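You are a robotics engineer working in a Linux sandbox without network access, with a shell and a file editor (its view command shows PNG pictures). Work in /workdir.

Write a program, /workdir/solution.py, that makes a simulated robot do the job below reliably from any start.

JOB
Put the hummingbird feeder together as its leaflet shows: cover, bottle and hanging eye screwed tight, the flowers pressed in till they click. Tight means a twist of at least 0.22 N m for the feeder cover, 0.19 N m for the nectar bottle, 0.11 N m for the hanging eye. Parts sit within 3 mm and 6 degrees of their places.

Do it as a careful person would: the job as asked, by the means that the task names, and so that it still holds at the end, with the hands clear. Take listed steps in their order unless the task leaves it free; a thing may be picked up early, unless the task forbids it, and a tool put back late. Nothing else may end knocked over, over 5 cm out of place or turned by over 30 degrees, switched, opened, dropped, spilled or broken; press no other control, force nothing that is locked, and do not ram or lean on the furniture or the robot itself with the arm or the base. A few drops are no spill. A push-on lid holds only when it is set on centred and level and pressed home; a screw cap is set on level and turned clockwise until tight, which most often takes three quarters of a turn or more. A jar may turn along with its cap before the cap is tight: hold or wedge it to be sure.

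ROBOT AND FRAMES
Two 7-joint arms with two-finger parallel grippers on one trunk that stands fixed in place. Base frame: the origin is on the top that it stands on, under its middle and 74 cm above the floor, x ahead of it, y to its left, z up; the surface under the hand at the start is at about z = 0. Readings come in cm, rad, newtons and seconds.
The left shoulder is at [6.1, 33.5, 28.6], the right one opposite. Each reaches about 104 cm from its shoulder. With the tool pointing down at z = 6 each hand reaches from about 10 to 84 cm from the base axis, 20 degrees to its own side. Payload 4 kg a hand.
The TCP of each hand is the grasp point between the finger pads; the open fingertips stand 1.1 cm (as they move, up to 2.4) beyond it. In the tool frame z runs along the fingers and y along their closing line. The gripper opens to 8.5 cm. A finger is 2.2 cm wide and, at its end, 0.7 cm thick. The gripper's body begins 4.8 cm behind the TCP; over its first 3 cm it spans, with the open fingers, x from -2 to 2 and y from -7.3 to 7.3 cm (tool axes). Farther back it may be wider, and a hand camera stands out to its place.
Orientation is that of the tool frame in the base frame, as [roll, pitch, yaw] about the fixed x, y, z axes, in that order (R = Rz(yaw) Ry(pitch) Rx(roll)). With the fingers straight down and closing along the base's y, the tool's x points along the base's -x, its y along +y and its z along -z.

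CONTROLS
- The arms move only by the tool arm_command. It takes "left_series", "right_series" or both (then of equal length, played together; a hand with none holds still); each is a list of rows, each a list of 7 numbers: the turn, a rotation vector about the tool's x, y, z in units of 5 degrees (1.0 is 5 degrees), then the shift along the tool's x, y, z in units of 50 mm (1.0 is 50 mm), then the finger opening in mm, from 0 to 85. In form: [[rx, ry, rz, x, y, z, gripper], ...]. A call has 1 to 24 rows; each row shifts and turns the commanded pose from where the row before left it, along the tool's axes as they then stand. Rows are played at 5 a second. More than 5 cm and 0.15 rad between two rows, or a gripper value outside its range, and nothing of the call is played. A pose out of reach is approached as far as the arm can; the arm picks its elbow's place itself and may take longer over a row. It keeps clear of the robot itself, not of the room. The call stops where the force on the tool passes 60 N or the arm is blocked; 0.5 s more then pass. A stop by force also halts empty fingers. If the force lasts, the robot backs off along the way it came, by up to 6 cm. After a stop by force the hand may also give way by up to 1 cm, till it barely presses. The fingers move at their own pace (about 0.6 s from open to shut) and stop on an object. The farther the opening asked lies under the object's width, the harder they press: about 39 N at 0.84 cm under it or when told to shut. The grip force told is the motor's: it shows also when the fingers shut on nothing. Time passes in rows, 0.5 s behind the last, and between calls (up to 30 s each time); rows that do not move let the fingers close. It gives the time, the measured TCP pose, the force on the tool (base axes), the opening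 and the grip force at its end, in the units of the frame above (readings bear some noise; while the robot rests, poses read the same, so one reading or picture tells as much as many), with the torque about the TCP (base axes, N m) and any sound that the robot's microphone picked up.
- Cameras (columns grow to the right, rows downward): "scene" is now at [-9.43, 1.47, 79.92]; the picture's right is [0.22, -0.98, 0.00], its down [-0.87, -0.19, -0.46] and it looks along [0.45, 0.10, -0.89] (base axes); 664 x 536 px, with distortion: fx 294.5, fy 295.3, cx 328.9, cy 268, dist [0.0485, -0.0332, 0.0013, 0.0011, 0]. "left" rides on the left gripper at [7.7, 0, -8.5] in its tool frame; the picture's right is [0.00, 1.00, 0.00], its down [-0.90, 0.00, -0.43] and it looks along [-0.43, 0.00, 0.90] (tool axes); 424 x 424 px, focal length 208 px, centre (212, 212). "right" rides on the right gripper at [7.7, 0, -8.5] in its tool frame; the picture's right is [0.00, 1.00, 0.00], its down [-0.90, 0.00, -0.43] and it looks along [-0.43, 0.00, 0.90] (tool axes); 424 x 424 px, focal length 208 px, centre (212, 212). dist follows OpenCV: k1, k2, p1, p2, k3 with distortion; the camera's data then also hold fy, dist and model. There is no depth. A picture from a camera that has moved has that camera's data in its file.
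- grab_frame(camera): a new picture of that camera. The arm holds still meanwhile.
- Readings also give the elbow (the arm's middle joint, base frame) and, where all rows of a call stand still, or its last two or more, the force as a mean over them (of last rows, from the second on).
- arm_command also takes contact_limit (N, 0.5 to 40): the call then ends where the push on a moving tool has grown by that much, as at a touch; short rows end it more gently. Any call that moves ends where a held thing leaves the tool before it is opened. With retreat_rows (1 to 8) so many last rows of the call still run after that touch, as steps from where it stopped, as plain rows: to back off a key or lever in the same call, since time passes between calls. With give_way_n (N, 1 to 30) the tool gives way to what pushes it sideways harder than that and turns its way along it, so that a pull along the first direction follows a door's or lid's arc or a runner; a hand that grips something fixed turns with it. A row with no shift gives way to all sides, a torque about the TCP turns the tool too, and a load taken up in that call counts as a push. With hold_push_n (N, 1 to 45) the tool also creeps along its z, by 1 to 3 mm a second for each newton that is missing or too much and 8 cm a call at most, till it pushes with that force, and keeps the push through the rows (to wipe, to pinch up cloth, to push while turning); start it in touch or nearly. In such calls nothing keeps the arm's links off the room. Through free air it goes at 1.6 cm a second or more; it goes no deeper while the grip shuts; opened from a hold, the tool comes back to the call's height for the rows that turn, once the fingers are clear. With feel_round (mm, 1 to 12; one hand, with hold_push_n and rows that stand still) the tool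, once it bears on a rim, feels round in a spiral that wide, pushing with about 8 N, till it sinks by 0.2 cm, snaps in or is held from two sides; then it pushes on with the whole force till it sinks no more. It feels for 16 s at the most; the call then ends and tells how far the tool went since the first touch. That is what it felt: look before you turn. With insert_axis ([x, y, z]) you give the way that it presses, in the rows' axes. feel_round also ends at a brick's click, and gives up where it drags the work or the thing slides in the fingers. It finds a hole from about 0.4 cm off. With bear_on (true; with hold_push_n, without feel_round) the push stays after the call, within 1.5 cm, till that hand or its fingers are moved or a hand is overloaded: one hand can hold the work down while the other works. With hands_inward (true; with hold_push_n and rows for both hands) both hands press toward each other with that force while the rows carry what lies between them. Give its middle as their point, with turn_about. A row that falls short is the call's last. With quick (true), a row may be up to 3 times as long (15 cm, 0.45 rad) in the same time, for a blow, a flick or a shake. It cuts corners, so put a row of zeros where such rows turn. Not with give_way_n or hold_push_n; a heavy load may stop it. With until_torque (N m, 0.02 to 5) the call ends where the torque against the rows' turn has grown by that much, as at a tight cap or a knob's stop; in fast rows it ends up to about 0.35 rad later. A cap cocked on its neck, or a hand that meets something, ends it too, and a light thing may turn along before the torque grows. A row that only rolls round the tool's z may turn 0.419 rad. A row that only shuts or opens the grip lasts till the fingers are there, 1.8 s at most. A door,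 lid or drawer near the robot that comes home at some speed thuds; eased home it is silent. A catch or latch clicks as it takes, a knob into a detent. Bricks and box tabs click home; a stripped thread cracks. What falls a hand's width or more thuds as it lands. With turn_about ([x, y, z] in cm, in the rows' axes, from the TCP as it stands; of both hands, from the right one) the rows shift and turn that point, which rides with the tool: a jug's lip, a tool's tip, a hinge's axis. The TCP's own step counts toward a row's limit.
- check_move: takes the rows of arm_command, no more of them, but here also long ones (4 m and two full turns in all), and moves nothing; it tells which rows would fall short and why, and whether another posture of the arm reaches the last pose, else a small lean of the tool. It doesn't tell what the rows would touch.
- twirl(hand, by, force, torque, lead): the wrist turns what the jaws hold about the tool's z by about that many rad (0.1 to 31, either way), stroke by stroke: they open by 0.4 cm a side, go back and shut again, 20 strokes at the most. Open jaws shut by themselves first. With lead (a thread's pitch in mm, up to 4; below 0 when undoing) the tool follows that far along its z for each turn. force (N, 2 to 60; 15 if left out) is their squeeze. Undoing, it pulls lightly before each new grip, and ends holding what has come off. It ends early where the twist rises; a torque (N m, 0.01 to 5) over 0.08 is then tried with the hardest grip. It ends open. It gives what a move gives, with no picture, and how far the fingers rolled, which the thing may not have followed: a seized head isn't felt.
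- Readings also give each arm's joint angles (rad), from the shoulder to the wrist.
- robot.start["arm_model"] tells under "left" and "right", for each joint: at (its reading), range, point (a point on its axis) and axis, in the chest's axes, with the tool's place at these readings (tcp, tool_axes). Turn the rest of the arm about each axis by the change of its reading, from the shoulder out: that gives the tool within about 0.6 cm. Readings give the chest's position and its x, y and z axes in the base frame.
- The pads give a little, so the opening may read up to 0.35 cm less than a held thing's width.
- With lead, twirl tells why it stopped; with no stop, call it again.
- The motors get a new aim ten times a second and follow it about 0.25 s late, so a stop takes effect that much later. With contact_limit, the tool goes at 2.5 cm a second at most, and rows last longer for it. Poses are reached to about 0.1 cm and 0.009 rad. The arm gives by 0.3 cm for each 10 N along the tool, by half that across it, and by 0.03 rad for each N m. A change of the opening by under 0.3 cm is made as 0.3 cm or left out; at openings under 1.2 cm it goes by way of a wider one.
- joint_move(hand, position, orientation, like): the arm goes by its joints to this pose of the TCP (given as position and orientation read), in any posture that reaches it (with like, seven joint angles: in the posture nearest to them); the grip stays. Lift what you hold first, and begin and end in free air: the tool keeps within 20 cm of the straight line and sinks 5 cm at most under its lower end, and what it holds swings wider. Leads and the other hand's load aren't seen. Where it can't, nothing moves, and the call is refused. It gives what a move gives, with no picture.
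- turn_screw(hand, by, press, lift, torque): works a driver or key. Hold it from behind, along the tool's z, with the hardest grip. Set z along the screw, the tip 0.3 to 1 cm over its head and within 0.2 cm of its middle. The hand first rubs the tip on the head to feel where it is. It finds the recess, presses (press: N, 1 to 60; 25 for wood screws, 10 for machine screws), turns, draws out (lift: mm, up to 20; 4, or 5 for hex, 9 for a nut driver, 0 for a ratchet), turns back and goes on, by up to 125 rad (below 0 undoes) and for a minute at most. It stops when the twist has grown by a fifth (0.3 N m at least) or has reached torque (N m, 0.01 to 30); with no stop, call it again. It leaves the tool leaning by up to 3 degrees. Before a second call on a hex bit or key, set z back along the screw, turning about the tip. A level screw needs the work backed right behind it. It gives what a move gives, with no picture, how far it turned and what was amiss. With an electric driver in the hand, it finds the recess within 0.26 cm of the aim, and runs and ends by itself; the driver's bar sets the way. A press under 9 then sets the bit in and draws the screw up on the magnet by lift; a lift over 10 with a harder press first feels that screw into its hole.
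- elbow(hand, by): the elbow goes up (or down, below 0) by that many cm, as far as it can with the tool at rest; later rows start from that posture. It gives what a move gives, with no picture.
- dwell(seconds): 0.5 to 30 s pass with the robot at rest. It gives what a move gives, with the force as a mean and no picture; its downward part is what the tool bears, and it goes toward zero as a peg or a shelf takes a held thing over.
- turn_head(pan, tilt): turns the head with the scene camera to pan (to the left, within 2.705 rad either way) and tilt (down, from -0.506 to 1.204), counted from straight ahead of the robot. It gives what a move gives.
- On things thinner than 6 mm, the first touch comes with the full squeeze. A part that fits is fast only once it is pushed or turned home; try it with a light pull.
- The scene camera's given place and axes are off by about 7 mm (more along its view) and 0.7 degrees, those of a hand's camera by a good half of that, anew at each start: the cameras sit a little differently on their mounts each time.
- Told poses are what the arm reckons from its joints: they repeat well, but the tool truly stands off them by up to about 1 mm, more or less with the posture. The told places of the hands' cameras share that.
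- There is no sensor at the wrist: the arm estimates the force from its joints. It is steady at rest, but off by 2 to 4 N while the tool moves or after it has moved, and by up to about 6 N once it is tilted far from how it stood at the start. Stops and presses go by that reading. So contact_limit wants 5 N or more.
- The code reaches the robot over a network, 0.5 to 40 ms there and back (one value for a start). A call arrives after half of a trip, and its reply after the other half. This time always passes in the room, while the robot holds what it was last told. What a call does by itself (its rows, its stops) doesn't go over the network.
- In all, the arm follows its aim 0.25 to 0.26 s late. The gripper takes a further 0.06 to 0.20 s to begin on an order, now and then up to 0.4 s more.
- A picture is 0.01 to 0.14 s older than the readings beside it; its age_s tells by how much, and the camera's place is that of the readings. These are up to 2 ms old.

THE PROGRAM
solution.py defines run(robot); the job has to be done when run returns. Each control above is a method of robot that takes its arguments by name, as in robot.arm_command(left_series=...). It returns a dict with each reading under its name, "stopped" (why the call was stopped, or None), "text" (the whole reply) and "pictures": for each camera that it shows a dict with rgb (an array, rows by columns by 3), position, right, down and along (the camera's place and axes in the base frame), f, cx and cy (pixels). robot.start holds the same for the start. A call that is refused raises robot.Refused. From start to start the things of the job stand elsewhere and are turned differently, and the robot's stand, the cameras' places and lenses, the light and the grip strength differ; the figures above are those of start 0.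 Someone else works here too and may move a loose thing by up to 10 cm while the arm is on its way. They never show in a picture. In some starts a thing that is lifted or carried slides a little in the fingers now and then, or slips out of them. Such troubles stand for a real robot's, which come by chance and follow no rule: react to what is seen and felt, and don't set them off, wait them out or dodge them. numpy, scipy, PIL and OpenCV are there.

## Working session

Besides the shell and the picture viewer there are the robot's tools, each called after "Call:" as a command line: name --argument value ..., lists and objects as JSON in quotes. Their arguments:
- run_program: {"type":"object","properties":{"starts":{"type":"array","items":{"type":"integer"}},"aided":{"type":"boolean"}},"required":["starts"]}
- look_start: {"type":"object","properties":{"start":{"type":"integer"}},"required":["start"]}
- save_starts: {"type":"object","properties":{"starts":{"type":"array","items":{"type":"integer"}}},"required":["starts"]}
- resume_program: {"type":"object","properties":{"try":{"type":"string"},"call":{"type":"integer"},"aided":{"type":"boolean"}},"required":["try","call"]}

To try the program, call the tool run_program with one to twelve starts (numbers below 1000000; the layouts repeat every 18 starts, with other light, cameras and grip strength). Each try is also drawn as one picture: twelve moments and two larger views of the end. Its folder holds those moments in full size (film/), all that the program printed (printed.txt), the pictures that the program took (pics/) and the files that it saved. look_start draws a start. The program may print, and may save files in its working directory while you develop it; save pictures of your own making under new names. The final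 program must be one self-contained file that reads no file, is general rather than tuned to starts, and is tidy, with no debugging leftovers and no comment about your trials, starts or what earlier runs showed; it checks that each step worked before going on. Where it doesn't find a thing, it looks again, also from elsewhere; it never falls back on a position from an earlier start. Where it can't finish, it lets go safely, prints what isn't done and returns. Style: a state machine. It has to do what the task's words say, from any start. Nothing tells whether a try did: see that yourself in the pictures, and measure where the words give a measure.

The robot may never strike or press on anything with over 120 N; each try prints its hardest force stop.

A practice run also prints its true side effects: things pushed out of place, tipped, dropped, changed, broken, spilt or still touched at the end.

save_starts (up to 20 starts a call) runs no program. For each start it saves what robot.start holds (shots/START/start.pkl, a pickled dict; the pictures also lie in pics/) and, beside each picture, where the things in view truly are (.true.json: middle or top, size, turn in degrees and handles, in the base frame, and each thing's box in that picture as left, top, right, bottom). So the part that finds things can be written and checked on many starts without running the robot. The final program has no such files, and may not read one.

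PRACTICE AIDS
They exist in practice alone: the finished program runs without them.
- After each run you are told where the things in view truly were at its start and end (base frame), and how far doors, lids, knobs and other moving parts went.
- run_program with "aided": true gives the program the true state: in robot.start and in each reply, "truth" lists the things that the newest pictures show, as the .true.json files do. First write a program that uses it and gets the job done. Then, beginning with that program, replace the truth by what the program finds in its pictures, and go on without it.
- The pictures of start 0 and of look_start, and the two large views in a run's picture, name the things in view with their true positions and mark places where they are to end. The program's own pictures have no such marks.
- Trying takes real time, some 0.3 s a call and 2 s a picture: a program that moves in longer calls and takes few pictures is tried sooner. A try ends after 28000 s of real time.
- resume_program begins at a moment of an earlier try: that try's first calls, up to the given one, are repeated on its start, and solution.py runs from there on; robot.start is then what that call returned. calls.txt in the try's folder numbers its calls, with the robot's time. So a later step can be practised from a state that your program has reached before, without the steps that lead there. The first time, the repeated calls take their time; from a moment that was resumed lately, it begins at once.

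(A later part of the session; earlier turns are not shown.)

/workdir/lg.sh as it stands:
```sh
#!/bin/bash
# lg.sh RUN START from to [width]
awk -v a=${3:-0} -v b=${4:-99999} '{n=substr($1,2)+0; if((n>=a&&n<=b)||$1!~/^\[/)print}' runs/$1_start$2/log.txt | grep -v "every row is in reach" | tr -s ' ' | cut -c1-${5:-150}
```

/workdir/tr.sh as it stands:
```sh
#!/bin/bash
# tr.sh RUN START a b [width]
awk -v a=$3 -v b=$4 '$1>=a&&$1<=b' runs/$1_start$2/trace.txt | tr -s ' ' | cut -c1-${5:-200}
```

```bash
cd /workdir; cat src/f_hands.py
```

```text
# ---------------------------------------------------------------- taking, putting, pressing and screwing

CARRY_HEIGHT = 5.0
LOOK_OFFSETS = vec(-3.5, 0, -7), vec(0, 0, -7), vec(2, 0, -5.5), vec(0, 0, -4.5)
CLOSE_LOOK = vec(0, 0, -2.8)
TIGHT_TORQUE = 0.45
FIRST_STROKE = 1.4


@dataclass
class Plan:
    """Which arm takes a part in which grip, and the seats to which that grip suits."""
    cost: float
    arm: Arm
    part: Part
    grasp: Grasp
    roll: float
    seats: list = ()

    @property
    def tool(self):
        return self.part.pose @ self.grasp.tool(self.roll)


@dataclass
class Hold:
    """A part in a hand, with its pose in the tool's frame."""
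    arm: Arm
    part: Part
    grasp: Grasp
    pose: Pose
    view: View = None

    @property
    def thing(self):
        return self.part.kind.shape, self.arm.pose @ self.pose


def load_of(kind, held):
    return np.c_[held.place(kind.rims), np.zeros(len(kind.rims))]


def backed(pose, offset):
    return pose @ Pose(offset, np.eye(3))


def cheapest(costs, count=None):
    """Where the costs are finite, from the least on."""
    return [k for k in np.argsort(costs)[:count] if np.isfinite(costs[k])]


def search_pattern(step, toward, count=30):
    """Offsets round a guess, nearest first, reaching farther along the line of sight than across it."""
    grid = np.array([(i + j % 2 / 2, j * 0.87) for i in range(-6, 7) for j in range(-3, 4)]) * step
    grid = grid[np.argsort(np.hypot(grid[:, 0], 1.7 * grid[:, 1]))][:count]
    return np.outer(grid[:, 0], heading(toward)) + np.outer(grid[:, 1], heading(toward + np.pi / 2))


class Hands:
    """The two arms. One works at a time while the other is parked."""

    def __init__(self, robot, scene):
        self.link, self.scene = Link(robot), scene
        self.arms = [Arm(self.link, side, scene.blocks) for side in ('left', 'right')]
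        self.arms[0].other, self.arms[1].other = self.arms[::-1]
        self.hold = None
        self.failures = []

    # ---- looking

    def view_from(self, arm, poses, costs=0):
        """A picture from the cheapest of the poses that the arm gets to."""
        arm.other.park()
        arm.opening = 8.5
        costs = costs + arm.rate(poses, self.scene.blocks(), 8.5)
        for k in cheapest(costs, 4):
            try:
                arm.travel(poses[k])
                return [arm.look()]
            except NoWay:
                continue
        return []

    def view_of(self, arm, point, distance, azimuth, tilts=(0, 0.3)):
        """A picture of the point from about this side, with the tool at the first of the two tilts if it can be."""
        turned = np.abs(wrap(ALL_ROUND - azimuth))
        poses = [backed(Pose(point, tool_axes(side, tilt)), vec(-1, 0, -distance))
                 for tilt, side in product(tilts, ALL_ROUND)]
        return self.view_from(arm, poses, 2 * np.r_[turned, turned + 1])

    def views_round(self, point, tilts=(0, 0.3)):
        """Pictures of the point from two sides, by the working hand as far as it gets there."""
        views = []
        for arm in sorted(self.arms, key=lambda arm: arm.is_parked):
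            first = bearing(arm.pose.R[:, 0])
            for turn in (0, 2.2)[len(views):]:
                views += self.view_of(arm, point, 11, first + turn, tilts)
        return views

    def views_of_feeder(self, kind=None):
        """Pictures of the feeder, or of one of the parts on it."""
        scene = self.scene
        top = scene.on_feeder(kind).middle if kind else scene.feeder.pose.place(UP * max(scene.feeder.kind.length, 9))
        return self.views_round(top, (-0.45, -0.3) if BOTTLE in scene.mounted else (0, 0.3))

    # ---- planning

    @contextmanager
    def trying(self, arm, tool):
        """Notes the tool's pose if what is done there fails, so that other poses are preferred from then on."""
        try:
            yield
        except Setback:
            self.failures.append((arm, tool))
            raise

    def distrust(self, arm, tools):
        return np.array([sum(other is arm and np.linalg.norm(tool.p - failed.p) < 2.5
                             and np.trace(tool.R @ failed.R.T) > 2.9 for other, failed in self.failures)
                         for tool in tools])

    def ways_down(self, arm, kind, grasp, held, seats, blocks, margin=0.1):
        """Costs, seats and azimuths at which the arm can put a part down and leave it, the cheapest first."""
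        ways = [(seat, azimuth) for seat in seats for azimuth in seat.azimuths]
        if not ways:
            return []
        tools = [seat.tool(held, azimuth) for seat, azimuth in ways]
        costs = arm.rate(tools, blocks, grasp.release, margin=margin) + self.distrust(arm, tools)
        costs += [seat.toll(tool @ held) for (seat, _), tool in zip(ways, tools)]
        free = np.flatnonzero(np.isfinite(costs))
        if len(free):
            hovers = [tools[k].moved(UP * (ways[k][0].mouth.entry + 2.2)) for k in free]
            costs[free] += arm.rate(hovers, blocks, grasp.width, load_of(kind, held), margin)
            retreats = [backed(tools[k], LOOK_OFFSETS[3]) for k in free]
            costs[free] += 0.3 * arm.rate(retreats, blocks, grasp.release, margin=margin)
        return [(costs[k], *ways[k]) for k in cheapest(costs)]

    def ways_to_grip(self, arm, part, grasp, blocks):
        """Plans to reach the part with this grasp, the cheapest first."""
        tools = [part.pose @ grasp.tool(roll) for roll in grasp.rolls]
        costs = arm.rate(tools, blocks, grasp.opening, margin=grasp.margin) + self.distrust(arm, tools)
        if np.isfinite(costs).any():
            for poses in ([backed(tool, LOOK_OFFSETS[3]) for tool in tools], [tool.moved(4 * UP) for tool in tools]):
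                costs += 0.3 * arm.rate(poses, blocks, grasp.opening, margin=grasp.margin)
        costs += [4 * abs(tool.R[2, 1]) + 0.04 * np.linalg.norm(rotvec(tool.R @ arm.pose.R.T)) for tool in tools]
        costs += grasp.cost + 0.25 * arm.is_parked
        return [Plan(costs[k], arm, part, grasp, grasp.rolls[k]) for k in cheapest(costs, 3)]

    def plans(self, part, seats, cramped=False):
        """Plans to take the part to one of the seats, the cheapest first."""
        plans, blocks = [], self.scene.blocks(part)
        for grasp in sorted(part.kind.grasps, key=lambda grasp: grasp.cost):
            if not seats or (plans and grasp.cost > plans[0].cost):
                break
            grasp = grasp.cramped if cramped else grasp
            for arm in self.arms:
                grips = self.ways_to_grip(arm, part, grasp, blocks)
                downs = grips and self.ways_down(arm, part.kind, grasp, grasp.tool(0).inverse(), seats, blocks)
                plans += [replace(plan, cost=plan.cost + downs[0][0], seats=seats) for plan in grips if downs]
            plans.sort(key=lambda plan: plan.cost)
        return plans

    def beds(self, part, seats):
        """Seats in which the part lies on its side, with what it costs to take it from there to one of `seats`."""
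        kind, beds, blocks = part.kind, self.scene.beds(part), self.scene.blocks(part)
        poses = [bed.pose(angle) for bed in beds for angle in ALL_ROUND]
        tolls = np.full(len(poses), 9.0)
        for arm, grasp in product(self.arms, kind.grasps) if beds else ():
            for cost, _, _ in self.ways_down(arm, kind, grasp, grasp.tool(0).inverse(), seats, blocks)[:1]:
                for roll in [roll for roll in grasp.rolls if abs(np.cos(roll)) < 0.01]:
                    tools = [pose @ grasp.tool(roll) for pose in poses]
                    tolls = np.minimum(tolls, cost + grasp.cost + arm.rate(tools, blocks, grasp.opening))
        tolls = tolls.reshape(len(beds), len(ALL_ROUND))
        tolls = np.mean([np.roll(tolls, k, 1) for k in range(-2, 3)], 0)
        return [replace(bed, tolls=row - tolls.min()) for bed, row in zip(beds, tolls)]

    # ---- taking

    def approach(self, plans, then=()):
        """Brings a hand over the part by the first plan that has a free way; gives that plan and a picture."""
        for plan in plans[:6]:
            arm, tool = plan.arm, plan.tool
            arm.other.park()
            arm.opening = plan.grasp.opening
            lookouts = [backed(tool, offset) for offset in LOOK_OFFSETS]
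            costs = arm.rate(lookouts, self.scene.blocks(), arm.opening, margin=plan.grasp.margin)
            costs += 0.4 * np.arange(len(lookouts))
            try:
                if np.isfinite(costs).any():
                    arm.travel(lookouts[costs.argmin()], [backed(tool, CLOSE_LOOK), tool, *map(tool.moved, then)])
                    if arm.can_play([tool, *map(tool.moved, then)]):
                        return plan, arm.look()
            except NoWay:
                pass
            self.failures.append((arm, tool))
        raise Setback('no arm gets to the part')

    def close_on(self, plan, tool):
        """Lowers the open fingers round the part and shuts them."""
        arm = plan.arm
        arm.settle(backed(tool, CLOSE_LOOK), 0.08)
        if not arm.touch(tool, 8, 0.4):
            arm.settle(tool)
        elif np.linalg.norm(arm.pose.p - tool.p) > 0.35:
            self.failures += [(either, tool.turned(tool.axis * turn)) for either in self.arms for turn in (0, np.pi)]
            raise Setback(f'the fingers met something at the {plan.part.kind.name}')
        arm.set_opening(0)
        if abs(arm.gap - plan.grasp.width + 0.05) > 0.4:
            missed = f'the fingers shut to {arm.gap} cm at the {plan.part.kind.name}'
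            arm.set_opening(plan.grasp.opening)
            raise Setback(missed)

    def take(self, plans, views=()):
        """Picks the part up. Gives the plan that was used, or None if the part turns out to lie otherwise."""
        plan, view = self.approach(plans, [4 * UP])
        arm, part, views = plan.arm, plan.part, [*views, view]
        with self.trying(arm, plan.tool):
            for closer in (True, False):
                tool = plan.tool
                if self.scene.relocate(part, views) > 1.0:
                    return None
                plan.roll = plan.grasp.nearest_roll(part.pose, tool)
                if closer:
                    arm.go(backed(plan.tool, CLOSE_LOOK))
                    views.append(arm.look())
            blocks, margin = self.scene.blocks(part), plan.grasp.margin - 0.2
            if np.isinf(arm.rate([plan.tool], blocks, arm.opening - 0.4, margin=margin)):
                self.failures.append((arm, plan.tool))
                return None
            self.close_on(plan, plan.tool)
            self.scene.loose.remove(part)
            self.hold = Hold(arm, part, plan.grasp, plan.grasp.tool(plan.roll).inverse())
            arm.load = load_of(part.kind, self.hold.pose)
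            arm.shift(UP * max(CARRY_HEIGHT - part.pose.place(part.kind.rims)[:, 2].min(), 3), 1.5)
        self.look_at_held()
        return plan

    def look_at_held(self):
        """Finds how the part sits between the fingers, where it may have slid or tipped round their closing line;
        the more it would have moved, the more clearly that has to show. Gives the rest of the picture."""
        hold = self.hold
        view, kind, grasp = hold.arm.look(), hold.part.kind, hold.grasp
        pinch = Pose(hold.pose.inverse().place([-grasp.aside, 0, finger_tip(grasp.width) - grasp.depth]), np.eye(3))
        shape, prior = shifted(kind.shape, -pinch.p), view.tool @ hold.pose @ pinch
        across, others = view.tool.R[:, 1], self.scene.things(prior.p)
        axes = block_diag(*(np.c_[unit(np.cross(across, along)), across, along]
                            for along in (UP, UP if grasp.spin else prior.axis)))

        hangs_straight = hold.view is not None and grasp.tilt == grasp.outward == 0
        lay_aslant = hold.view is None and prior.lean > 0.2
        tipping = 0.25 / max(kind.length, 2 * kind.radius) if lay_aslant else 0.004 if hangs_straight else 0.015
        droop = 0.06 if grasp.outward else 0.005

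        def fitted(spread, reaches=(22, 14, 8, 5, 3, 2)):
            pose, share = fit(shape, prior, spread, [view], others, axes=axes, reaches=reaches)
            return pose, share, len(view.contour([(shape, pose), *others])[0])

        best, best_share, best_seen = fitted([0.1, 0.03, 0.04, droop, tipping, 0.15], (7, 4, 3, 2))
        for freedom in (tipping,) if hangs_straight or kind is FLOWER else (tipping, 0.2):
            pose, share, seen = fitted([0.15, 0.04, 0.4, droop, freedom, 0.15])
            if share > 0.6 and (share - 0.4) * seen > (best_share - 0.28) * best_seen + 8:
                best, best_share, best_seen = pose, share, seen
        hold.pose = view.tool.inverse() @ best @ pinch.inverse()
        hold.view, hold.arm.load = view, load_of(kind, hold.pose)
        return view.without(hold.thing)

    # ---- putting

    def carry(self, seats):
        """Takes the held part to just above one of the seats; gives the seat and the tool's pose there."""
        hold, scene = self.hold, self.scene
        arm, facing = hold.arm, bearing(np.cross(UP, hold.arm.pose.R[:, 1]))
        for _ in range(3):
            ways = self.ways_down(arm, hold.part.kind, hold.grasp, hold.pose, seats, scene.blocks(), -0.1)
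            for _, seat, azimuth in sorted(ways, key=lambda way: way[0] + 0.1 * abs(wrap(way[2] - facing)))[:6]:
                tool = seat.tool(hold.pose, azimuth)
                hover = tool.moved(UP * (seat.mouth.entry + 2.2))
                try:
                    arm.travel(self.lookout(seat, hover), [hover, tool])
                    if arm.can_play([hover, tool]):
                        break
                except NoWay:
                    pass
                self.failures.append((arm, tool))
            else:
                raise Setback(f'no way to put the {hold.part.kind.name} down')
            if seat.carrier.kind is None:
                return seat, tool
            views = [self.look_at_held()]
            if scene.relocate(seat.carrier, views) < 1.5:
                arm.go(seat.tool(hold.pose, azimuth).moved(UP * (seat.mouth.entry + 1.6)))
                if scene.relocate(seat.carrier, views + [self.look_at_held()]) < 0.6:
                    return seat, seat.tool(hold.pose, azimuth)
        raise Setback(f'the {seat.carrier.kind.name} keeps moving')

    def lookout(self, seat, hover):
        """The pose near `hover` from which the held part hides least of the seat's carrier."""
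        hold = self.hold
        if seat.carrier.kind is None:
            return hover
        shifts = [1.5 * UP] + [heading(angle) * way + UP * (1.5 + way / 5)
                               for way, angle in product((4, 8, 13), ALL_ROUND[::3])]
        poses = [hover.moved(shift) for shift in shifts]
        costs = hold.arm.rate(poses, self.scene.blocks(), hold.grasp.width, hold.arm.load)
        for k in np.flatnonzero(np.isfinite(costs)):
            things = [seat.carrier.thing, (hold.part.kind.shape, poses[k] @ hold.pose)]
            _, _, colours = hold.view.carried_to(poses[k]).contour(things)
            costs[k] += 0.06 * np.linalg.norm(shifts[k]) - np.log(3 + np.bincount(colours, minlength=HIDDEN)).sum()
        return poses[costs.argmin()] if np.isfinite(costs).any() else hover

    def lower_into(self, seat, tool):
        """Lowers the held part until it rests in the seat; where it stops on the rim, feels for the way in."""
        arm, mouth, name = self.hold.arm, seat.mouth, self.hold.part.kind.name
        for offset in search_pattern(mouth.play, bearing(self.hold.view.pose.p - self.hold.thing[1].p)):
            arm.settle(tool.moved(offset + UP * (mouth.entry + 0.45)))
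            if not arm.touch(tool.moved(offset - 1.55 * UP), step=0.2):
                raise Setback(f'the {name} found no support')
            height = arm.pose.p[2] - tool.p[2]
            if height < mouth.proud:
                return
            arm.shift(UP * max(mouth.entry + 0.45 - height, 0.3), 0.8)
        raise Setback(f'the {name} does not go into its seat')

    def release(self):
        """Opens the fingers and draws the hand back; gives the part where it was left."""
        hold, self.hold = self.hold, None
        arm, left = hold.arm, Part(hold.part.kind, hold.thing[1])
        arm.load = NO_LOAD
        arm.set_opening(hold.grasp.release)
        arm.go(backed(arm.pose, LOOK_OFFSETS[3]), 1.5)
        return left

    def put_aside(self, seats):
        """Puts the held part down on the way; if that has to be done again, it will be done otherwise."""
        seat, tool = self.carry(seats)
        self.failures.append((self.hold.arm, tool))
        self.lower_into(seat, tool)
        self.scene.loose.append(self.release())

    def let_go(self):
        """Puts the held part down on a free place or, failing that, on what is right beneath it."""
        part, arm = self.hold.part, self.hold.arm
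        stands = self.scene.stands(part)
        for seats in (stands, self.scene.beds(part) or stands):
            try:
                arm.shift(3 * UP)
                return self.put_aside(seats)
            except Setback:
                if not self.hold or arm.gap < 0.2:
                    return
        arm.touch(arm.pose.moved(-arm.pose.p[2] * UP), step=0.5)
        self.release()

    def press_in(self, seat, tool):
        """Presses the held flower into its hole till it clicks."""
        arm, mouth, clicks = self.hold.arm, seat.mouth, self.link.clicks
        for offset in search_pattern(mouth.play, bearing(self.hold.view.pose.p - tool.p), 3):
            arm.settle(tool.moved(offset + UP * (mouth.entry + 0.5)))
            if not arm.touch(tool.moved(offset - 0.5 * UP), step=0.2):
                raise Setback('the flower did not meet the cover')
            if arm.pose.p[2] - tool.p[2] > mouth.proud:
                arm.push(15, feel_round=4)
            if arm.pose.p[2] - tool.p[2] < mouth.proud and self.press_till_click(arm, clicks, (16, 24, 34)):
                return
            arm.shift(UP * (tool.p[2] + mouth.entry + 0.5 - arm.pose.p[2]))
        raise Setback('the flower does not click into its hole')

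    def press_till_click(self, arm, clicks, forces):
        """Pushes ever harder until more clicks than these have been heard; tells whether they have."""
        for force in forces:
            if self.link.clicks == clicks:
                arm.push(force)
        return self.link.clicks > clicks

    def press_home(self, flower):
        """Presses a flower that stands in its hole with the shut fingertips."""
        fingertips, blocks = Grasp(FLOWER.length, 0, 0, 0, 0), self.blocks_but(flower)
        plans = [plan for arm in self.arms for plan in self.ways_to_grip(arm, flower, fingertips, blocks)]
        plan, _ = self.approach(sorted(plans, key=lambda plan: plan.cost))
        arm, clicks = plan.arm, self.link.clicks
        arm.settle(plan.tool.moved(1.8 * UP))
        arm.touch(plan.tool.moved(-0.4 * UP))
        home = self.press_till_click(arm, clicks, (16, 26, 36, 45)) or abs(arm.pose.p[2] - plan.tool.p[2]) < 0.2
        arm.shift(5 * UP)
        if not home:
            raise Setback('the flower does not click in')

    def blocks_but(self, part):
        """The obstacles without those that stand for a part on the feeder."""
        return [b for b in self.scene.blocks()
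                if b[5] < part.pose.p[2] + 1.45 or flat_distance(vec(*b[:2]), part.pose.p) > 0.5]

    # ---- screwing

    def grip_mounted(self, kind, blocks):
        """Grips a part that has been set on the feeder from above, and holds it upright; gives the arm."""
        scene, grasp = self.scene, kind.grasps[0]
        plans = [plan for arm in self.arms for plan in self.ways_to_grip(arm, scene.on_feeder(kind), grasp, blocks)]
        plan, view = self.approach(sorted(plans, key=lambda plan: plan.cost - 0.02 * min(
            flat_distance(plan.arm.chain.points[0], scene.feeder.middle), 40)))
        arm = plan.arm
        if scene.relocate(scene.feeder, [view]) > 1:
            raise Setback('the feeder has been moved')
        arm.straighten()
        arm.go(Pose(backed(plan.tool, CLOSE_LOOK).p, arm.pose.R))
        views = [view, arm.look()]
        scene.relocate(scene.feeder, views)
        part = scene.find_mounted(kind, views)
        if not part:
            raise Setback(f'the {kind.name} is not on the feeder')
        tool = part.pose @ grasp.tool(grasp.nearest_roll(part.pose, arm.pose))
        with self.trying(arm, tool):
            self.close_on(plan, tool)
        arm.go(Pose(vec(*scene.feeder.pose.p[:2], tool.p[2]), tool_axes(bearing(tool.R[:, 0]))))
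        return arm

    def regrip(self, arm, kind, blocks):
        """Opens the fingers, rolls the hand back and grips again; where there is no room for that, it comes anew.
        A round part is gripped twice, crosswise, to centre it. Gives the arm that holds the part then."""
        grasp = kind.grasps[0]
        place = vec(*arm.pose.p[:2], max(arm.pose.p[2], (self.scene.on_feeder(kind).pose @ grasp.tool(0)).p[2]))
        arm.set_opening(grasp.opening)
        back = -arm.roll_room(-TURN - 0.3, blocks)
        back = back if grasp.is_round else np.pi * (back // np.pi)
        if back < 1:
            self.leave_mounted(arm, kind)
            return self.grip_mounted(kind, blocks)
        if grasp.is_round and back > 2.3:
            arm.roll_to(np.pi / 2 - back, place)
            arm.set_opening(0)
            arm.set_opening(grasp.opening)
            back = np.pi / 2
        arm.roll_to(-back, place)
        arm.set_opening(0)
        if abs(arm.gap - grasp.width) > 0.3:
            raise Setback(f'the fingers missed the {kind.name}')
        return arm

    def leave_mounted(self, arm, kind):
        grasp = kind.grasps[0]
        arm.set_opening(grasp.opening)
        arm.shift(UP * (kind.length - grasp.height + grasp.depth + 2))

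    def screw(self, kind):
        """Turns the part clockwise, stroke by stroke, until the twist stops the hand twice running. The push holds
        the basin by friction, and limits the twist to what makes the basin slip."""
        scene, needed = self.scene, JOINTS[kind].turns
        blocks = self.blocks_but(scene.on_feeder(kind))
        arm, most, stalls = self.grip_mounted(kind, blocks), max(scene.mounted[kind], needed) + 1.5, 0
        longest = FIRST_STROKE if kind.grasps[0].is_round else TURN
        while stalls < 2 or scene.mounted[kind] < 0.7 * needed:
            if stalls > 3 or scene.mounted[kind] > most:
                raise Setback(f'the {kind.name} ' + ('jams' if stalls else 'does not get tight'))
            for regrips in range(5):
                stroke = arm.roll_room(max(longest, 0) + 0.3, blocks) - 0.3
                if stroke > 0.85:
                    break
                if regrips:
                    self.failures += [(arm, arm.pose.turned(UP * turn)) for turn in ALL_ROUND[::2]]
                arm, longest = self.regrip(arm, kind, blocks), TURN
            else:
                raise Setback(f'no room to turn the {kind.name}')
            before = bearing(arm.pose.R[:, 0])
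            push = np.interp(scene.mounted[kind] + stroke / TURN - needed, (-0.5, 0, 1), (8, 11, 17))
            reply = arm.play([arm.pose] * 2 + arm.roll_path(stroke), hold_push_n=push, until_torque=TIGHT_TORQUE)
            gained = (before - bearing(arm.pose.R[:, 0]) + 0.1) % TURN - 0.1 if reply['stopped'] else stroke
            stalls = (stalls + 1 if gained < 0.9 else 1) if reply['stopped'] else 0
            scene.mount(kind, scene.mounted[kind] + gained / TURN)
            longest -= gained
            arm.ease_off()
        self.leave_mounted(arm, kind)
```

```bash
cd /workdir; cat src/g_job.py; cat dev.py; cat build.py; cat ed.py
```

```text
# ---------------------------------------------------------------- the job

SWEEPS = (2, 0, 29), (9, 0.6, 23), (-6, -0.6, 23)


class State(Enum):
    SURVEY = 'look the table over'
    RING = 'put the perch ring over the basin'
    COVER = 'set the cover on'
    TIGHTEN_COVER = 'screw the cover tight'
    FLOWERS = 'press the flowers in'
    BOTTLE = 'set the bottle in'
    TIGHTEN_BOTTLE = 'screw the bottle tight'
    MOAT = 'put the ant moat over the stud'
    EYE = 'set the hanging eye on'
    TIGHTEN_EYE = 'screw the hanging eye tight'
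    CHECK = 'check the feeder'
    RECOVER = 'recover'
    FINISH = 'clear the hands'


class Job:
    """The state machine. Each handler does its step and gives the next state, or raises a Setback."""
    MOST_SETBACKS = 7

    def __init__(self, robot):
        self.scene = Scene()
        self.hands = Hands(robot, self.scene)
        self.setbacks = Counter()
        self.sweeps = cycle(SWEEPS)
        self.handlers = {
            State.SURVEY: self.survey,
            State.RING: self.put_ring,
            State.COVER: lambda: self.put_on(COVER),
            State.TIGHTEN_COVER: lambda: self.tighten(COVER),
            State.FLOWERS: self.put_flower,
            State.BOTTLE: lambda: self.put_on(BOTTLE),
            State.TIGHTEN_BOTTLE: lambda: self.tighten(BOTTLE),
            State.MOAT: lambda: self.put_on(MOAT),
            State.EYE: lambda: self.put_on(EYE),
            State.TIGHTEN_EYE: lambda: self.tighten(EYE),
            State.CHECK: self.check,
            State.RECOVER: self.recover}

    def steps_left(self):
        """The leaflet's steps that are not done yet, in their order."""
        mounted, tight = self.scene.mounted, self.scene.tight
        steps = [(State.RING, RING in mounted), (State.COVER, COVER in mounted), (State.TIGHTEN_COVER, COVER in tight),
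                 (State.FLOWERS, sum(self.scene.flowers.values()) == 5), (State.BOTTLE, BOTTLE in mounted),
                 (State.TIGHTEN_BOTTLE, BOTTLE in tight), (State.MOAT, MOAT in mounted), (State.EYE, EYE in mounted),
                 (State.TIGHTEN_EYE, EYE in tight)]
        return [state for state, done in steps if not done]

    def next_step(self):
        return (self.steps_left() + [State.CHECK])[0]

    def run(self):
        state = State.SURVEY
        while state is not State.FINISH:
            print(f'step: {state.value}')
            try:
                state = self.handlers[state]()
            except Setback as setback:
                print(f'setback: {setback}')
                stage = state, sum(self.scene.flowers.values())
                self.setbacks[stage] += 1
                state = State.RECOVER if self.setbacks[stage] < self.MOST_SETBACKS else State.FINISH
        self.finish()

    # ---- looking the table over

    def survey(self):
        """Looks the table over, from more and more places while a part is missing."""
        scene, views = self.scene, self.sweep()
        if scene.feeder is None:
            self.find_basin(views)
            for arm in sorted(self.hands.arms, key=lambda arm: arm.is_parked):
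                views += self.calibrate(arm, [view for view in views if view.camera is arm.camera])
            scene.table, scene.loose = Table(views), []
        else:
            scene.find_feeder(views)
            close = self.hands.views_of_feeder()
            scene.read_feeder(close)
            views += close
        for _ in SWEEPS[1:]:
            if scene.take_stock(views):
                return self.next_step()
            views = self.sweep()
        scene.take_stock(views)
        return self.next_step()

    def sweep(self):
        """Pictures of the whole table from both hands, each time from other places."""
        aside, swivel, height = next(self.sweeps)
        views = []
        for arm in sorted(self.hands.arms, key=lambda arm: (arm.is_parked, arm.side == 'left')):
            first, second = (42, 16) if arm.side == 'left' else (-2, -26)
            for x, y, tilt in ((39, first, 0), (31, first, 0.4), (31, second, 0.4), (39, second, 0)):
                poses = [Pose(vec(x, y + aside, height + 4 * k), tool_axes(np.pi + swivel, tilt)) for k in range(4)]
                views += self.hands.view_from(arm, poses, np.arange(4))
        return views

    def find_basin(self, views):
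        """Of the two wide red discs, the basin is the one that shows no holes."""
        table, discs = Table(views), []
        for found in search(replace(BASIN, least_score=0.28), views, table, [], table.area, 3):
            covers = search(COVER, clearest(views, found, 1), table, [], around(found.middle, 9), 1)
            discs.append((found.score - max([cover.score for cover in covers], default=0), found))
        if not discs:
            raise Setback('the basin is not in sight')
        self.scene.table, self.scene.feeder = table, max(discs, key=lambda disc: disc[0])[1]
        self.scene.feeder.kind, self.scene.feeder.score = self.scene.feeder_kind(), 0
        self.scene.loose = [Part(Kind('unknown', BASIN_SHAPE, RED, [(17, 3)], []), self.scene.table.holder.pose)]

    def calibrate(self, arm, views):
        """Finds how the hand's camera sits on its mount, from pictures of the basin taken from three sides."""
        basin, close = self.scene.feeder, []
        for azimuth, distance in ((np.pi + 1.5, 11), (np.pi, 15), (np.pi - 1.5, 11)):
            close += self.hands.view_of(arm, basin.middle, distance, azimuth)
        flat = Pose(vec(*basin.pose.p[:2], BOARD_TOP), np.eye(3))
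        pose, share = fit(BASIN_SHAPE, flat, [3, 3, 0.01, 0.002, 0.002, 0.002], views + close,
                          reaches=(20, 14, 8, 5, 3, 2, 2), mount_spread=[0.5] * 3 + [0.01] * 3)
        if len(close) < 2 or share < 0.6:
            self.scene.feeder, arm.camera.mount = None, Camera().mount
            raise Setback(f'the pictures of the {arm.side} camera do not agree')
        basin.pose, arm.camera.calibrated = pose, True
        return close

    # ---- the leaflet's steps

    def pick_up(self, parts, seats=()):
        """Takes one of the parts, in a grip that suits one of the seats or else a place where it can stand or lie.
        Gives the plan, or None if it has only been found that the part lies otherwise than was thought."""
        scene, hands = self.scene, self.hands

        def beds(part):
            return hands.beds(part, [*seats, *scene.stands(part)])

        def goals(part):
            return seats if scene.shows_well(part) else ()

        for cramped in (False, True):
            views = hands.views_round(parts[0].middle) if cramped else []
            scene.relocate(parts[0], views)
            for places, part in product((goals, scene.stands, beds), parts):
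                plans = hands.plans(part, places(part), cramped)
                if plans:
                    return hands.take(plans, views)
        raise Setback(f'no arm gets to the {parts[0].kind.name}')

    def fetch(self, kind, seats):
        """Takes a part of this kind in a grip that suits one of the seats; where it lies so that no grip does,
        it is first stood up or laid down elsewhere."""
        for _ in range(7):
            parts = sorted((part for part in self.scene.loose if part.kind is kind), key=lambda part: part.middle[0])
            if not parts:
                raise Setback(f'no {kind.name} is in sight')
            plan = self.pick_up(parts, seats)
            if plan and plan.seats is seats:
                return
            if plan:
                self.hands.put_aside(plan.seats)
        raise Setback(f'the {kind.name} does not come into a useful grip')

    def put_ring(self):
        """Clears what lies where the ring is to go, then puts the ring over the basin."""
        for _ in range(7):
            parts = self.scene.in_way_of_ring()
            if not parts:
                return self.put_on(RING)
            plan = self.pick_up(parts)
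            if plan:
                self.hands.put_aside(plan.seats)
        raise Setback('the place for the perch ring does not get clear')

    def put_on(self, kind):
        """Sets a part into its place on the feeder."""
        scene, hands = self.scene, self.hands
        seats = [scene.seat(kind)]
        self.fetch(kind, seats)
        hands.lower_into(*hands.carry(seats))
        scene.mount(kind)
        hands.release()
        if not JOINTS[kind].turns:
            self.verify(kind)
        return self.next_step()

    def verify(self, kind):
        """Makes sure that the part sits as low on the feeder as it should."""
        scene, views = self.scene, self.hands.views_of_feeder(kind)
        scene.relocate(scene.feeder, views)
        part = scene.find_mounted(kind, views)
        if not part or scene.stands_over(part, JOINTS[kind].home):
            raise Setback(f'the {kind.name} does not sit in its place')

    def tighten(self, kind):
        self.hands.screw(kind)
        self.verify(kind)
        self.scene.tight.add(kind)
        return self.next_step()

    def put_flower(self):
        """Puts one more flower in, after pressing home any that has dropped into its hole."""
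        scene, hands = self.scene, self.hands
        for hole, pressed in scene.flowers.items():
            if not pressed:
                hands.press_home(scene.on_feeder(FLOWER, hole))
                scene.plant(hole, True)
                return self.next_step()
        seats = [scene.seat(FLOWER, hole) for hole in range(5) if hole not in scene.flowers]
        self.fetch(FLOWER, seats)
        seat, tool = hands.carry(seats)
        hands.press_in(seat, tool)
        scene.plant(seat.hole, True)
        hands.release()
        return self.next_step()

    def check(self):
        self.scene.read_feeder(self.hands.views_of_feeder())
        if self.steps_left():
            raise Setback('the feeder is not complete')
        return State.FINISH

    # ---- when something went wrong, and at the end

    def recover(self):
        self.free_hands()
        return State.SURVEY

    def free_hands(self):
        """Puts down what is still held, opens the fingers and lifts the working hand clear."""
        hands = self.hands
        if hands.hold and hands.hold.arm.gap > 0.2:
            hands.let_go()
        hands.hold = None
        for arm in hands.arms:
            arm.load = NO_LOAD
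            if not arm.is_parked:
                arm.set_opening(min(arm.gap + 1.2, 8.5))
                arm.play(line(arm.pose, backed(arm.pose, LOOK_OFFSETS[3]), 1.5))

    def finish(self):
        """Parks both arms and tells what is not done."""
        try:
            self.free_hands()
            for arm in self.hands.arms:
                arm.park()
        except Setback as setback:
            print(f'setback: {setback}')
        left = ', '.join(state.value for state in self.steps_left())
        print(f'not done: {left}' if left else 'the feeder is put together')


def run(robot):
    Job(robot).run()


# ======== dev hooks
import pickle, time, traceback, builtins, functools
np.set_printoptions(precision=2,suppress=True,linewidth=200)
G=dict(n=0,calls=0,truth=None,job=None)
def log(*a):
    j=G['job']; s=' '.join([f"[{G['calls']} {j.hands.arms[0].link.last['t']:.0f}s]" if j else '']+[('%.2f'%x if isinstance(x,float) else str(x)) for x in a])
    open('log.txt','a').write(s+'\n')
    if any(w in s for w in ('setback','not done','put together','Traceback')): builtins.print(s[:400])
print=log
def hook(cls,name):
    def deco(f):
        raw=cls.__dict__[name] if cls else None
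        orig=getattr(cls,name) if cls else globals()[name]
        w=lambda *a,**k:f(orig,*a,**k)
        if cls: setattr(cls,name,staticmethod(w) if isinstance(raw,staticmethod) else w)
        else: globals()[name]=w
    return deco
def true(kind,near):
    ts=[t for t in G['truth'] or [] if kind.name.split()[-1] in t['name'].split()[-1] or (kind.name=='feeder' and 'basin' in t['name'])]
    return min(ts,key=lambda t:np.linalg.norm(vec(*t['centre'])-near)) if ts else None
def err(kind,pose):
    if kind is None: return ''
    mid=pose.place(UP*(1.7 if kind.name=='feeder' else kind.length/2)); t=true(kind,mid)
    return f"{kind.name.split()[-1]} {mid} lean {np.degrees(pose.lean):.0f}"+(f" ERR {mid-t['centre']} t{t['tilt']}" if t else '')
@hook(Link,'call')
def _(o,self,control,**k):
    r=o(self,control,**k); G['calls']+=1
    if r.get('truth'): G['truth']=r['truth']
    G['reply']=r
    if 'left_position' in r:
        h=k.get('hand') or ('left' if 'left_series' in k else 'right'); rows=np.array(k.get(h+'_series',[[0]*7]))
        open('trace.txt','a').write(f"{G['calls']} {r['t']:.1f} {control[:5]} {h[0]} n{len(rows)} sum {rows[:,:6].sum(0)*5} g{rows[-1,6]:.0f} {({a:b for a,b in k.items() if 'series' not in a and control=='arm_command'})} p{vec(*r[h+'_position'])} o{vec(*r[h+'_orientation'])} F{vec(*r[h+'_ft_force'])} T{vec(*r[h+'_wrist_torque'])} gap {r[h+'_finger_gap']} {r['stopped'] or ''} Q{vec(*r[h+'_joint angles'])}\n")
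    for x in r['text'].split('\n'):
        if 'heard' in x or 'reach' in x or 'limit of' in x: log('   !',x[:160])
    if r['stopped'] and 'contact_limit' not in k and 'until_torque' not in k: log('   ! stopped',r['stopped'][:200])
    return r
@hook(Arm,'look')
def _(o,self):
    v=o(self); p=G['reply']['pictures'][self.side]; v.n=G['calls']
    ok,png=cv2.imencode('.png',p['rgb'])
    pickle.dump(dict({k:x for k,x in p.items() if k!='rgb'},png=png,truth=G['truth'],tool=(v.tool.p,v.tool.R),gap=self.gap,side=self.side,mount=(self.camera.mount.p,self.camera.mount.R),cast=self.camera.cast),open('v%04d.pkl'%G['calls'],'wb'))
    return v
@hook(Arm,'travel')
def _(o,self,goal,then=(),*a):
    t0=time.process_time()
    try: return o(self,goal,then,*a)
    except NoWay as e:
        log('   noway',self.side,self.pose.p,'->',goal.p,e,'cpu',time.process_time()-t0)
        pickle.dump(dict(side=self.side,last={k:x for k,x in self.link.last.items() if k!='pictures'},goal=(goal.p,goal.R),then=[(x.p,x.R) for x in then],blocks=self.obstacles(),load=self.load,opening=self.opening),open('noway%04d.pkl'%G['calls'],'wb')); raise
@hook(Scene,'relocate')
def _(o,self,part,views):
    m=o(self,part,views); log('  seen',err(part.kind,part.pose),'moved',m,'score',float(part.score)); return m
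@hook(None,'measure')
def _(o,*a,**k):
    p=o(*a,**k); G['score']=float(p.score); return p
@hook(Scene,'take_stock')
def _(o,self,views):
    r=o(self,views); T=[t for v in views for t in pickle.load(open('v%04d.pkl'%v.n,'rb'))['truth'] or []]; G['truth']=T
    for p in self.loose: log('  stock',err(p.kind,p.pose),float(p.score))
    return r
@hook(Hands,'approach')
def _(o,self,plans,then=()):
    p,v=o(self,plans,then); log('  plan',p.arm.side,p.part.kind.name,'tilt',float(p.grasp.tilt),'h',p.grasp.height,'cost',float(p.cost),'tool z',p.tool.axis,'to',*{(s.carrier.kind.name if s.carrier.kind else 'spot') for s in p.seats}); return p,v
@hook(Hands,'close_on')
def _(o,self,plan,tool):
    o(self,plan,tool); log('  gap',plan.arm.gap)
@hook(Hands,'look_at_held')
def _(o,self,*a):
    b=self.hold.pose; v=o(self,*a); h=self.hold; t=true(h.part.kind,(v.tool@h.pose).place(UP*h.part.kind.length/2)); log('  held',err(h.part.kind,v.tool@h.pose),'ch',h.pose.p-b.p,'%.1fd'%np.degrees(np.linalg.norm(h.pose.axis-b.axis)),'TRUE' if t else '',v.tool.inverse().place(t['centre']) if t else ''); return v
@hook(Hands,'lower_into')
def _(o,self,seat,tool):
    G['touch']=[]; arm=self.hold.arm
    try: o(self,seat,tool)
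    finally: log('  lowered',[round(float(z-tool.p[2]),2) for z in G['touch']],'at',arm.pose.p-tool.p,'tool z',tool.axis)
@hook(Hands,'press_in')
def _(o,self,seat,tool):
    G['touch']=[]; arm=self.hold.arm
    try: return o(self,seat,tool)
    finally: log('  pressed',[round(float(z-tool.p[2]),2) for z in G['touch']],'at',arm.pose.p-tool.p,'tool z',tool.axis)
@hook(Arm,'touch')
def _(o,self,*a,**k):
    r=o(self,*a,**k); G.setdefault('touch',[]).append(self.pose.p[2]); return r
@hook(Arm,'play')
def _(o,self,path,**k):
    b=self.pose; r=o(self,path,**k)
    if 'hold_push_n' in k: log('   push',k['hold_push_n'],'feel' if 'feel_round' in k else '','rows',len(path),'d',self.pose.p-b.p,'F',self.reading('ft_force'),'Tz',float(self.reading('wrist_torque')[2]),(r['stopped'] or '')[:30])
    return r
@hook(Hands,'screw')
def _(o,self,kind):
    o(self,kind); log('  turned',float(self.scene.mounted[kind]))
@hook(Scene,'find_mounted')
def _(o,self,kind,views):
    p=o(self,kind,views); log('  on feeder',err(kind,G['fit'][0]),'share',G['fit'][1]); return p
@hook(None,'fit')
def _(o,*a,**k):
    G['fit']=r=o(*a,**k); return r
@hook(Scene,'read_feeder')
def _(o,self,views):
    o(self,views); log('  read',[k.name for k in self.mounted],self.flowers)
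@hook(Arm,'can_play')
def _(o,self,path):
    r=o(self,path)
    if not r: log('   cannot play',self.side,path[-1].p,path[-1].axis)
    return r
@hook(Arm,'roll_room')
def _(o,self,angle,blocks):
    r=o(self,angle,blocks)
    if abs(r)<min(abs(angle),3.1)-.1 and abs(r)<1.5:
        Q=self.chain.follow(self.joints,self.roll_path(angle)); k=int(round(r/angle*len(Q))); log('   room',float(r),'of',float(angle),'q',self.joints,'slack',self.chain.slack(Q)[max(k-1,0):k+1],'free',self.gaps(Q,blocks)[:,k],'other',self.other.joints)
    return r
KINDS={k.name:k for k in (RING,COVER,FLOWER,BOTTLE,MOAT,EYE)}
@hook(Job,'next_step')
def _(o,self):
    s=self.scene; P=lambda p:(p.p,p.R)
    pickle.dump(dict(calls=G['calls'],board=P(s.table.board),table={k:v for k,v in s.table.__dict__.items() if k in('surroundings','blocks','area')},leaflet=P(s.table.leaflet),feeder=P(s.feeder.pose),mounted={k.name:h for k,h in s.mounted.items()},flowers=s.flowers,tight=[k.name for k in s.tight],
        loose=[(p.kind.name,P(p.pose),p.score) for p in s.loose],arms=[(P(a.camera.mount),a.camera.cast,a.opening) for a in self.hands.arms]),open('state%04d.pkl'%G['calls'],'wb'))
    return o(self)
def restore(job,d):
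    s=job.scene; t=s.table=Table.__new__(Table); t.__dict__.update(d['table']); t.board=Pose(*d['board']); t.leaflet=Pose(*d['leaflet']); t.deck=None
    t.holder=Part(HOLDER,t.board.moved(vec(11.5,-30,0))); t.sleeves=[Part(SLEEVE,t.board.moved(vec(-7.05,12.5+5*k,0))) for k in range(5)]
    s.mounted={KINDS[k]:h for k,h in d['mounted'].items()}; s.flowers=d['flowers']; s.tight={KINDS[k] for k in d['tight']}; s.feeder=Part(BASIN,Pose(*d['feeder'])); s.feeder.kind=s.feeder_kind()
    s.loose=[Part(KINDS[n],Pose(*p),sc) for n,p,sc in d['loose']]
    for a,(m,c,op) in zip(job.hands.arms,d['arms']): a.camera.mount=Pose(*m); a.camera.cast=c; a.camera.calibrated=True; a.opening=op
    G['calls']=d['calls']
def run(robot):
    if 'left_position' not in robot.start or 'arm_model' not in robot.start: robot.start=dict(RESUME['start'],**dict(robot.dwell(seconds=.5)))
    job=G['job']=Job(robot)
    if RESUME:
        restore(job,RESUME); first=job.handlers[State.SURVEY]
        def once(): job.handlers[State.SURVEY]=first; return job.next_step()
        if not RESUME['survey']: job.handlers[State.SURVEY]=once
    job.MOST_SETBACKS=MOST
    try: job.run()
    except Exception: log(traceback.format_exc()[-900:])
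    log('cpu',time.process_time())
import sys,glob,pickle,base64
# build.py final | dev [most] [run/stateNNNN]
src=''.join(open(f).read() for f in sorted(glob.glob('src/?_*.py')))
if sys.argv[1]=='dev':
    src+=open('dev.py').read()+'MOST=%s\n'%(sys.argv[2] if len(sys.argv)>2 else 7)
    if len(sys.argv)>3:
        d=pickle.load(open(f'runs/{sys.argv[3]}.pkl','rb')); st=pickle.load(open('shots/%d/start.pkl'%(int(sys.argv[3].split('/')[0].split('start')[1])%18),'rb'))
        d['start']={k:st[k] for k in ('arm_model','chest position','chest axes')}
        d['survey']=len(sys.argv)>4
        src+='import base64\nRESUME=pickle.loads(base64.b64decode(%r))\n'%base64.b64encode(pickle.dumps(d))
    else: src+='RESUME=None\n'
open('solution.py','w').write(src)
A,B,C,D,E,F,G=['src/'+x for x in 'a_head.py b_motion.py c_vision.py d_finding.py e_scene.py f_hands.py g_job.py'.split()]
def sub(f,a,b,n=1):
    s=open(f).read(); assert s.count(a)>=1,(f,a); assert n==0 or s.count(a)==n,(f,a,s.count(a)); open(f,'w').write(s.replace(a,b))
def cut(f,a,b,new):
    s=open(f).read(); i=s.index(a); j=s.index(b,i) if b else len(s); open(f,'w').write(s[:i]+new+s[j:])
```

```bash
cd /workdir; ./lg.sh 039 106 440 480 200; ./tr.sh 039 106 450 470 220
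```

```text
[440 656s] held flower [33.07 3.9 10.35] lean 0 ch [ 0.05 -0.02 0.02] 0.0d 
[440 656s] seen feeder [26.41 8.38 2.59] lean 0 moved 0.07 score 0.69
[442 658s] held flower [30.34 6.58 7.41] lean 0 ch [-0.02 -0.03 -0.01] 0.1d 
[442 658s] seen feeder [26.39 8.38 2.57] lean 0 moved 0.03 score 0.71
[446 662s] ! heard: snap
[446 662s] pressed [0.59] at [-0.13 0.09 0.59] tool z [-0.23 0.19 -0.95]
[448 664s] step: set the bottle in
[448 664s] seen bottle [ 42.4 -24.11 9.26] lean 0 moved 0.00 score 0.36
[452 669s] plan right nectar bottle tilt 0.00 h 12.65 cost 0.04 tool z [-0. -0. -1.] to feeder
[452 669s] seen bottle [ 42.42 -24.09 9.25] lean 0 moved 0.04 score 0.75
[454 670s] seen bottle [ 42.43 -24.1 9.25] lean 0 moved 0.01 score 0.71
[456 674s] gap 5.75
[458 675s] held bottle [ 42.55 -24.15 13.46] lean 0 ch [ 0.03 -0.03 -0. ] 0.3d 
[462 678s] held bottle [26.48 0.24 20.41] lean 1 ch [-0.18 -0.01 -0.01] 0.1d 
[462 678s] seen feeder [26.44 8.38 2.61] lean 0 moved 0.06 score 0.71
[464 679s] held bottle [26.43 8.14 16.55] lean 1 ch [ 0. -0.05 0. ] 0.1d 
[464 679s] seen feeder [26.43 8.39 2.62] lean 0 moved 0.02 score 0.71
[472 687s] lowered [0.53] at [-0.03 0.04 0.53] tool z [ 0.01 0. -1. ]
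[474 690s] step: screw the bottle tight
[478 691s] plan right nectar bottle tilt 0.00 h 12.65 cost 0.01 tool z [-0. 0. -1.] to
[478 691s] seen feeder [26.44 8.41 2.61] lean 0 moved 0.05 score 0.57
[480 692s] seen feeder [26.44 8.39 2.62] lean 0 moved 0.02 score 0.46
[480 692s] on feeder bottle [26.33 8.54 13.72] lean 1 share 0.08
[480 692s] setback: the nectar bottle is not on the feeder
[480 692s] step: recover
450 668.7 arm_c r n15 sum [ -0.3 -17.4 1.12 -28.21 -15.65 -13.34] g76 {} p[ 45.1 -26.32 20.68] o[-3.13 -0. 2.42] F[ 1.3 -0.2 2.2] T[-0.02 0.38 0.04] gap 7.6 Q[ 0.36 0.32 0.26 1.82 -0.09 1.02 2.35]
453 670.0 arm_c r n3 sum [-0.29 -0.08 -0.19 3.47 -0.06 4.17] g76 {} p[ 42.39 -24.05 16.51] o[-3.14 0. 2.42] F[ 0.8 -1. 2.2] T[ 0.23 0.18 -0.1 ] gap 7.6 Q[ 0.45 0.34 0.26 1.97 -0.11 0.85 2.3 ]
455 672.1 arm_c r n7 sum [ 0.15 0.25 -0.08 -0.06 0. 2.79] g76 {'contact_limit': 8} p[ 42.46 -24.11 13.69] o[-3.14 0. 2.43] F[ 0.2 -0.4 1.3] T[ 0.09 0.05 -0.08] gap 7.6 Q[ 0.42 0.39 0.24 2. -0.13 0.76 2.33]
456 673.7 arm_c r n1 sum [0. 0. 0. 0. 0. 0.] g0 {} p[ 42.44 -24.09 13.7 ] o[-3.14 0. 2.43] F[ 0.1 -0.2 0.7] T[ 0.08 0.04 -0.07] gap 5.75 Q[ 0.42 0.39 0.24 2. -0.13 0.77 2.33]
457 674.8 arm_c r n3 sum [ 0. 0. 0. -0.01 -0.01 -4.1 ] g0 {} p[ 42.56 -24.12 17.92] o[-3.14 0. 2.43] F[ 0. 0.5 -0.6] T[ 0.02 0.1 -0.14] gap 5.56 Q[ 0.43 0.32 0.25 1.94 -0.09 0.9 2.29]
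460 677.8 arm_c r n9 sum [-0.31 -0.11 4.23 28.34 7.03 -6.97] g0 {} p[26.38 0.34 24.87] o[ 3.14 -0.01 2.36] F[ 1.2 0.1 -1.2] T[ 0.11 0.33 -0.09] gap 0.52 Q[ 1.07 0.25 0.07 1.76 -0.03 1.12 1.37]
463 679.4 arm_c r n4 sum [ 0.05 -0.58 0.1 5.79 5.73 3.79] g0 {} p[26.33 8.39 21. ] o[-3.13 0.02 2.35] F[-0.7 -2.9 1.5] T[-0.43 0.41 -0.21] gap 0.56 Q[ 1.18 0.46 0.09 1.59 -0.03 1.12 1.26]
465 680.4 arm_c r n1 sum [-1.06 0.77 -0.53 0.12 0.11 1.03] g0 {} p[26.35 8.79 20.31] o[3.12 0. 2.36] F[-1.5 -0.9 6.2] T[-0.08 0.07 -0.16] gap 0.56 Q[ 1.18 0.45 0.08 1.62 -0.04 1.05 1.28]
466 681.1 arm_c r n1 sum [ 0.79 -0.21 0.39 -0.17 -0.21 0.33] g0 {} p[26.29 8.76 20.26] o[3.12 0. 2.36] F[-1.2 2.5 9. ] T[ 0.13 -0.01 -0.08] gap 0.56 Q[ 1.18 0.45 0.08 1.62 -0.04 1.05 1.27]
467 681.8 arm_c r n1 sum [ 0.51 -0.14 -0.01 -0.13 -0.1 0.2 ] g0 {} p[26.28 8.75 20.24] o[ 3.13 -0. 2.36] F[-1.5 3.3 11.6] T[ 0.14 -0.14 -0.07] gap 0.56 Q[ 1.17 0.45 0.08 1.62 -0.04 1.06 1.28]
468 682.5 arm_c r n1 sum [ 0.19 -0.19 0.14 -0.1 -0.07 0.13] g0 {} p[26.41 8.19 19.38] o[-3.14 0.01 2.35] F[ 0.5 -0.4 -0.7] T[ 0.17 0.02 -0.05] gap 0.56 Q[ 1.17 0.47 0.08 1.63 -0.04 1.05 1.28]
469 683.2 arm_c r n1 sum [-0.68 0.39 -0.32 0.39 0.24 -0.73] g0 {} p[26.28 8.53 20.09] o[ 3.13 -0. 2.36] F[ 1.1 -1.3 -1.2] T[ 0.3 0.21 -0.07] gap 0.56 Q[ 1.17 0.45 0.08 1.63 -0.04 1.05 1.28]
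470 684.0 arm_c r n1 sum [ 0.11 -0.16 0.17 -0.02 0.01 0.06] g0 {} p[26.31 8.58 20.06] o[3.13 0. 2.36] F[ 1. -0.8 -0.9] T[ 0.23 0.15 -0.07] gap 0.56 Q[ 1.17 0.46 0.08 1.62 -0.04 1.06 1.28]
```

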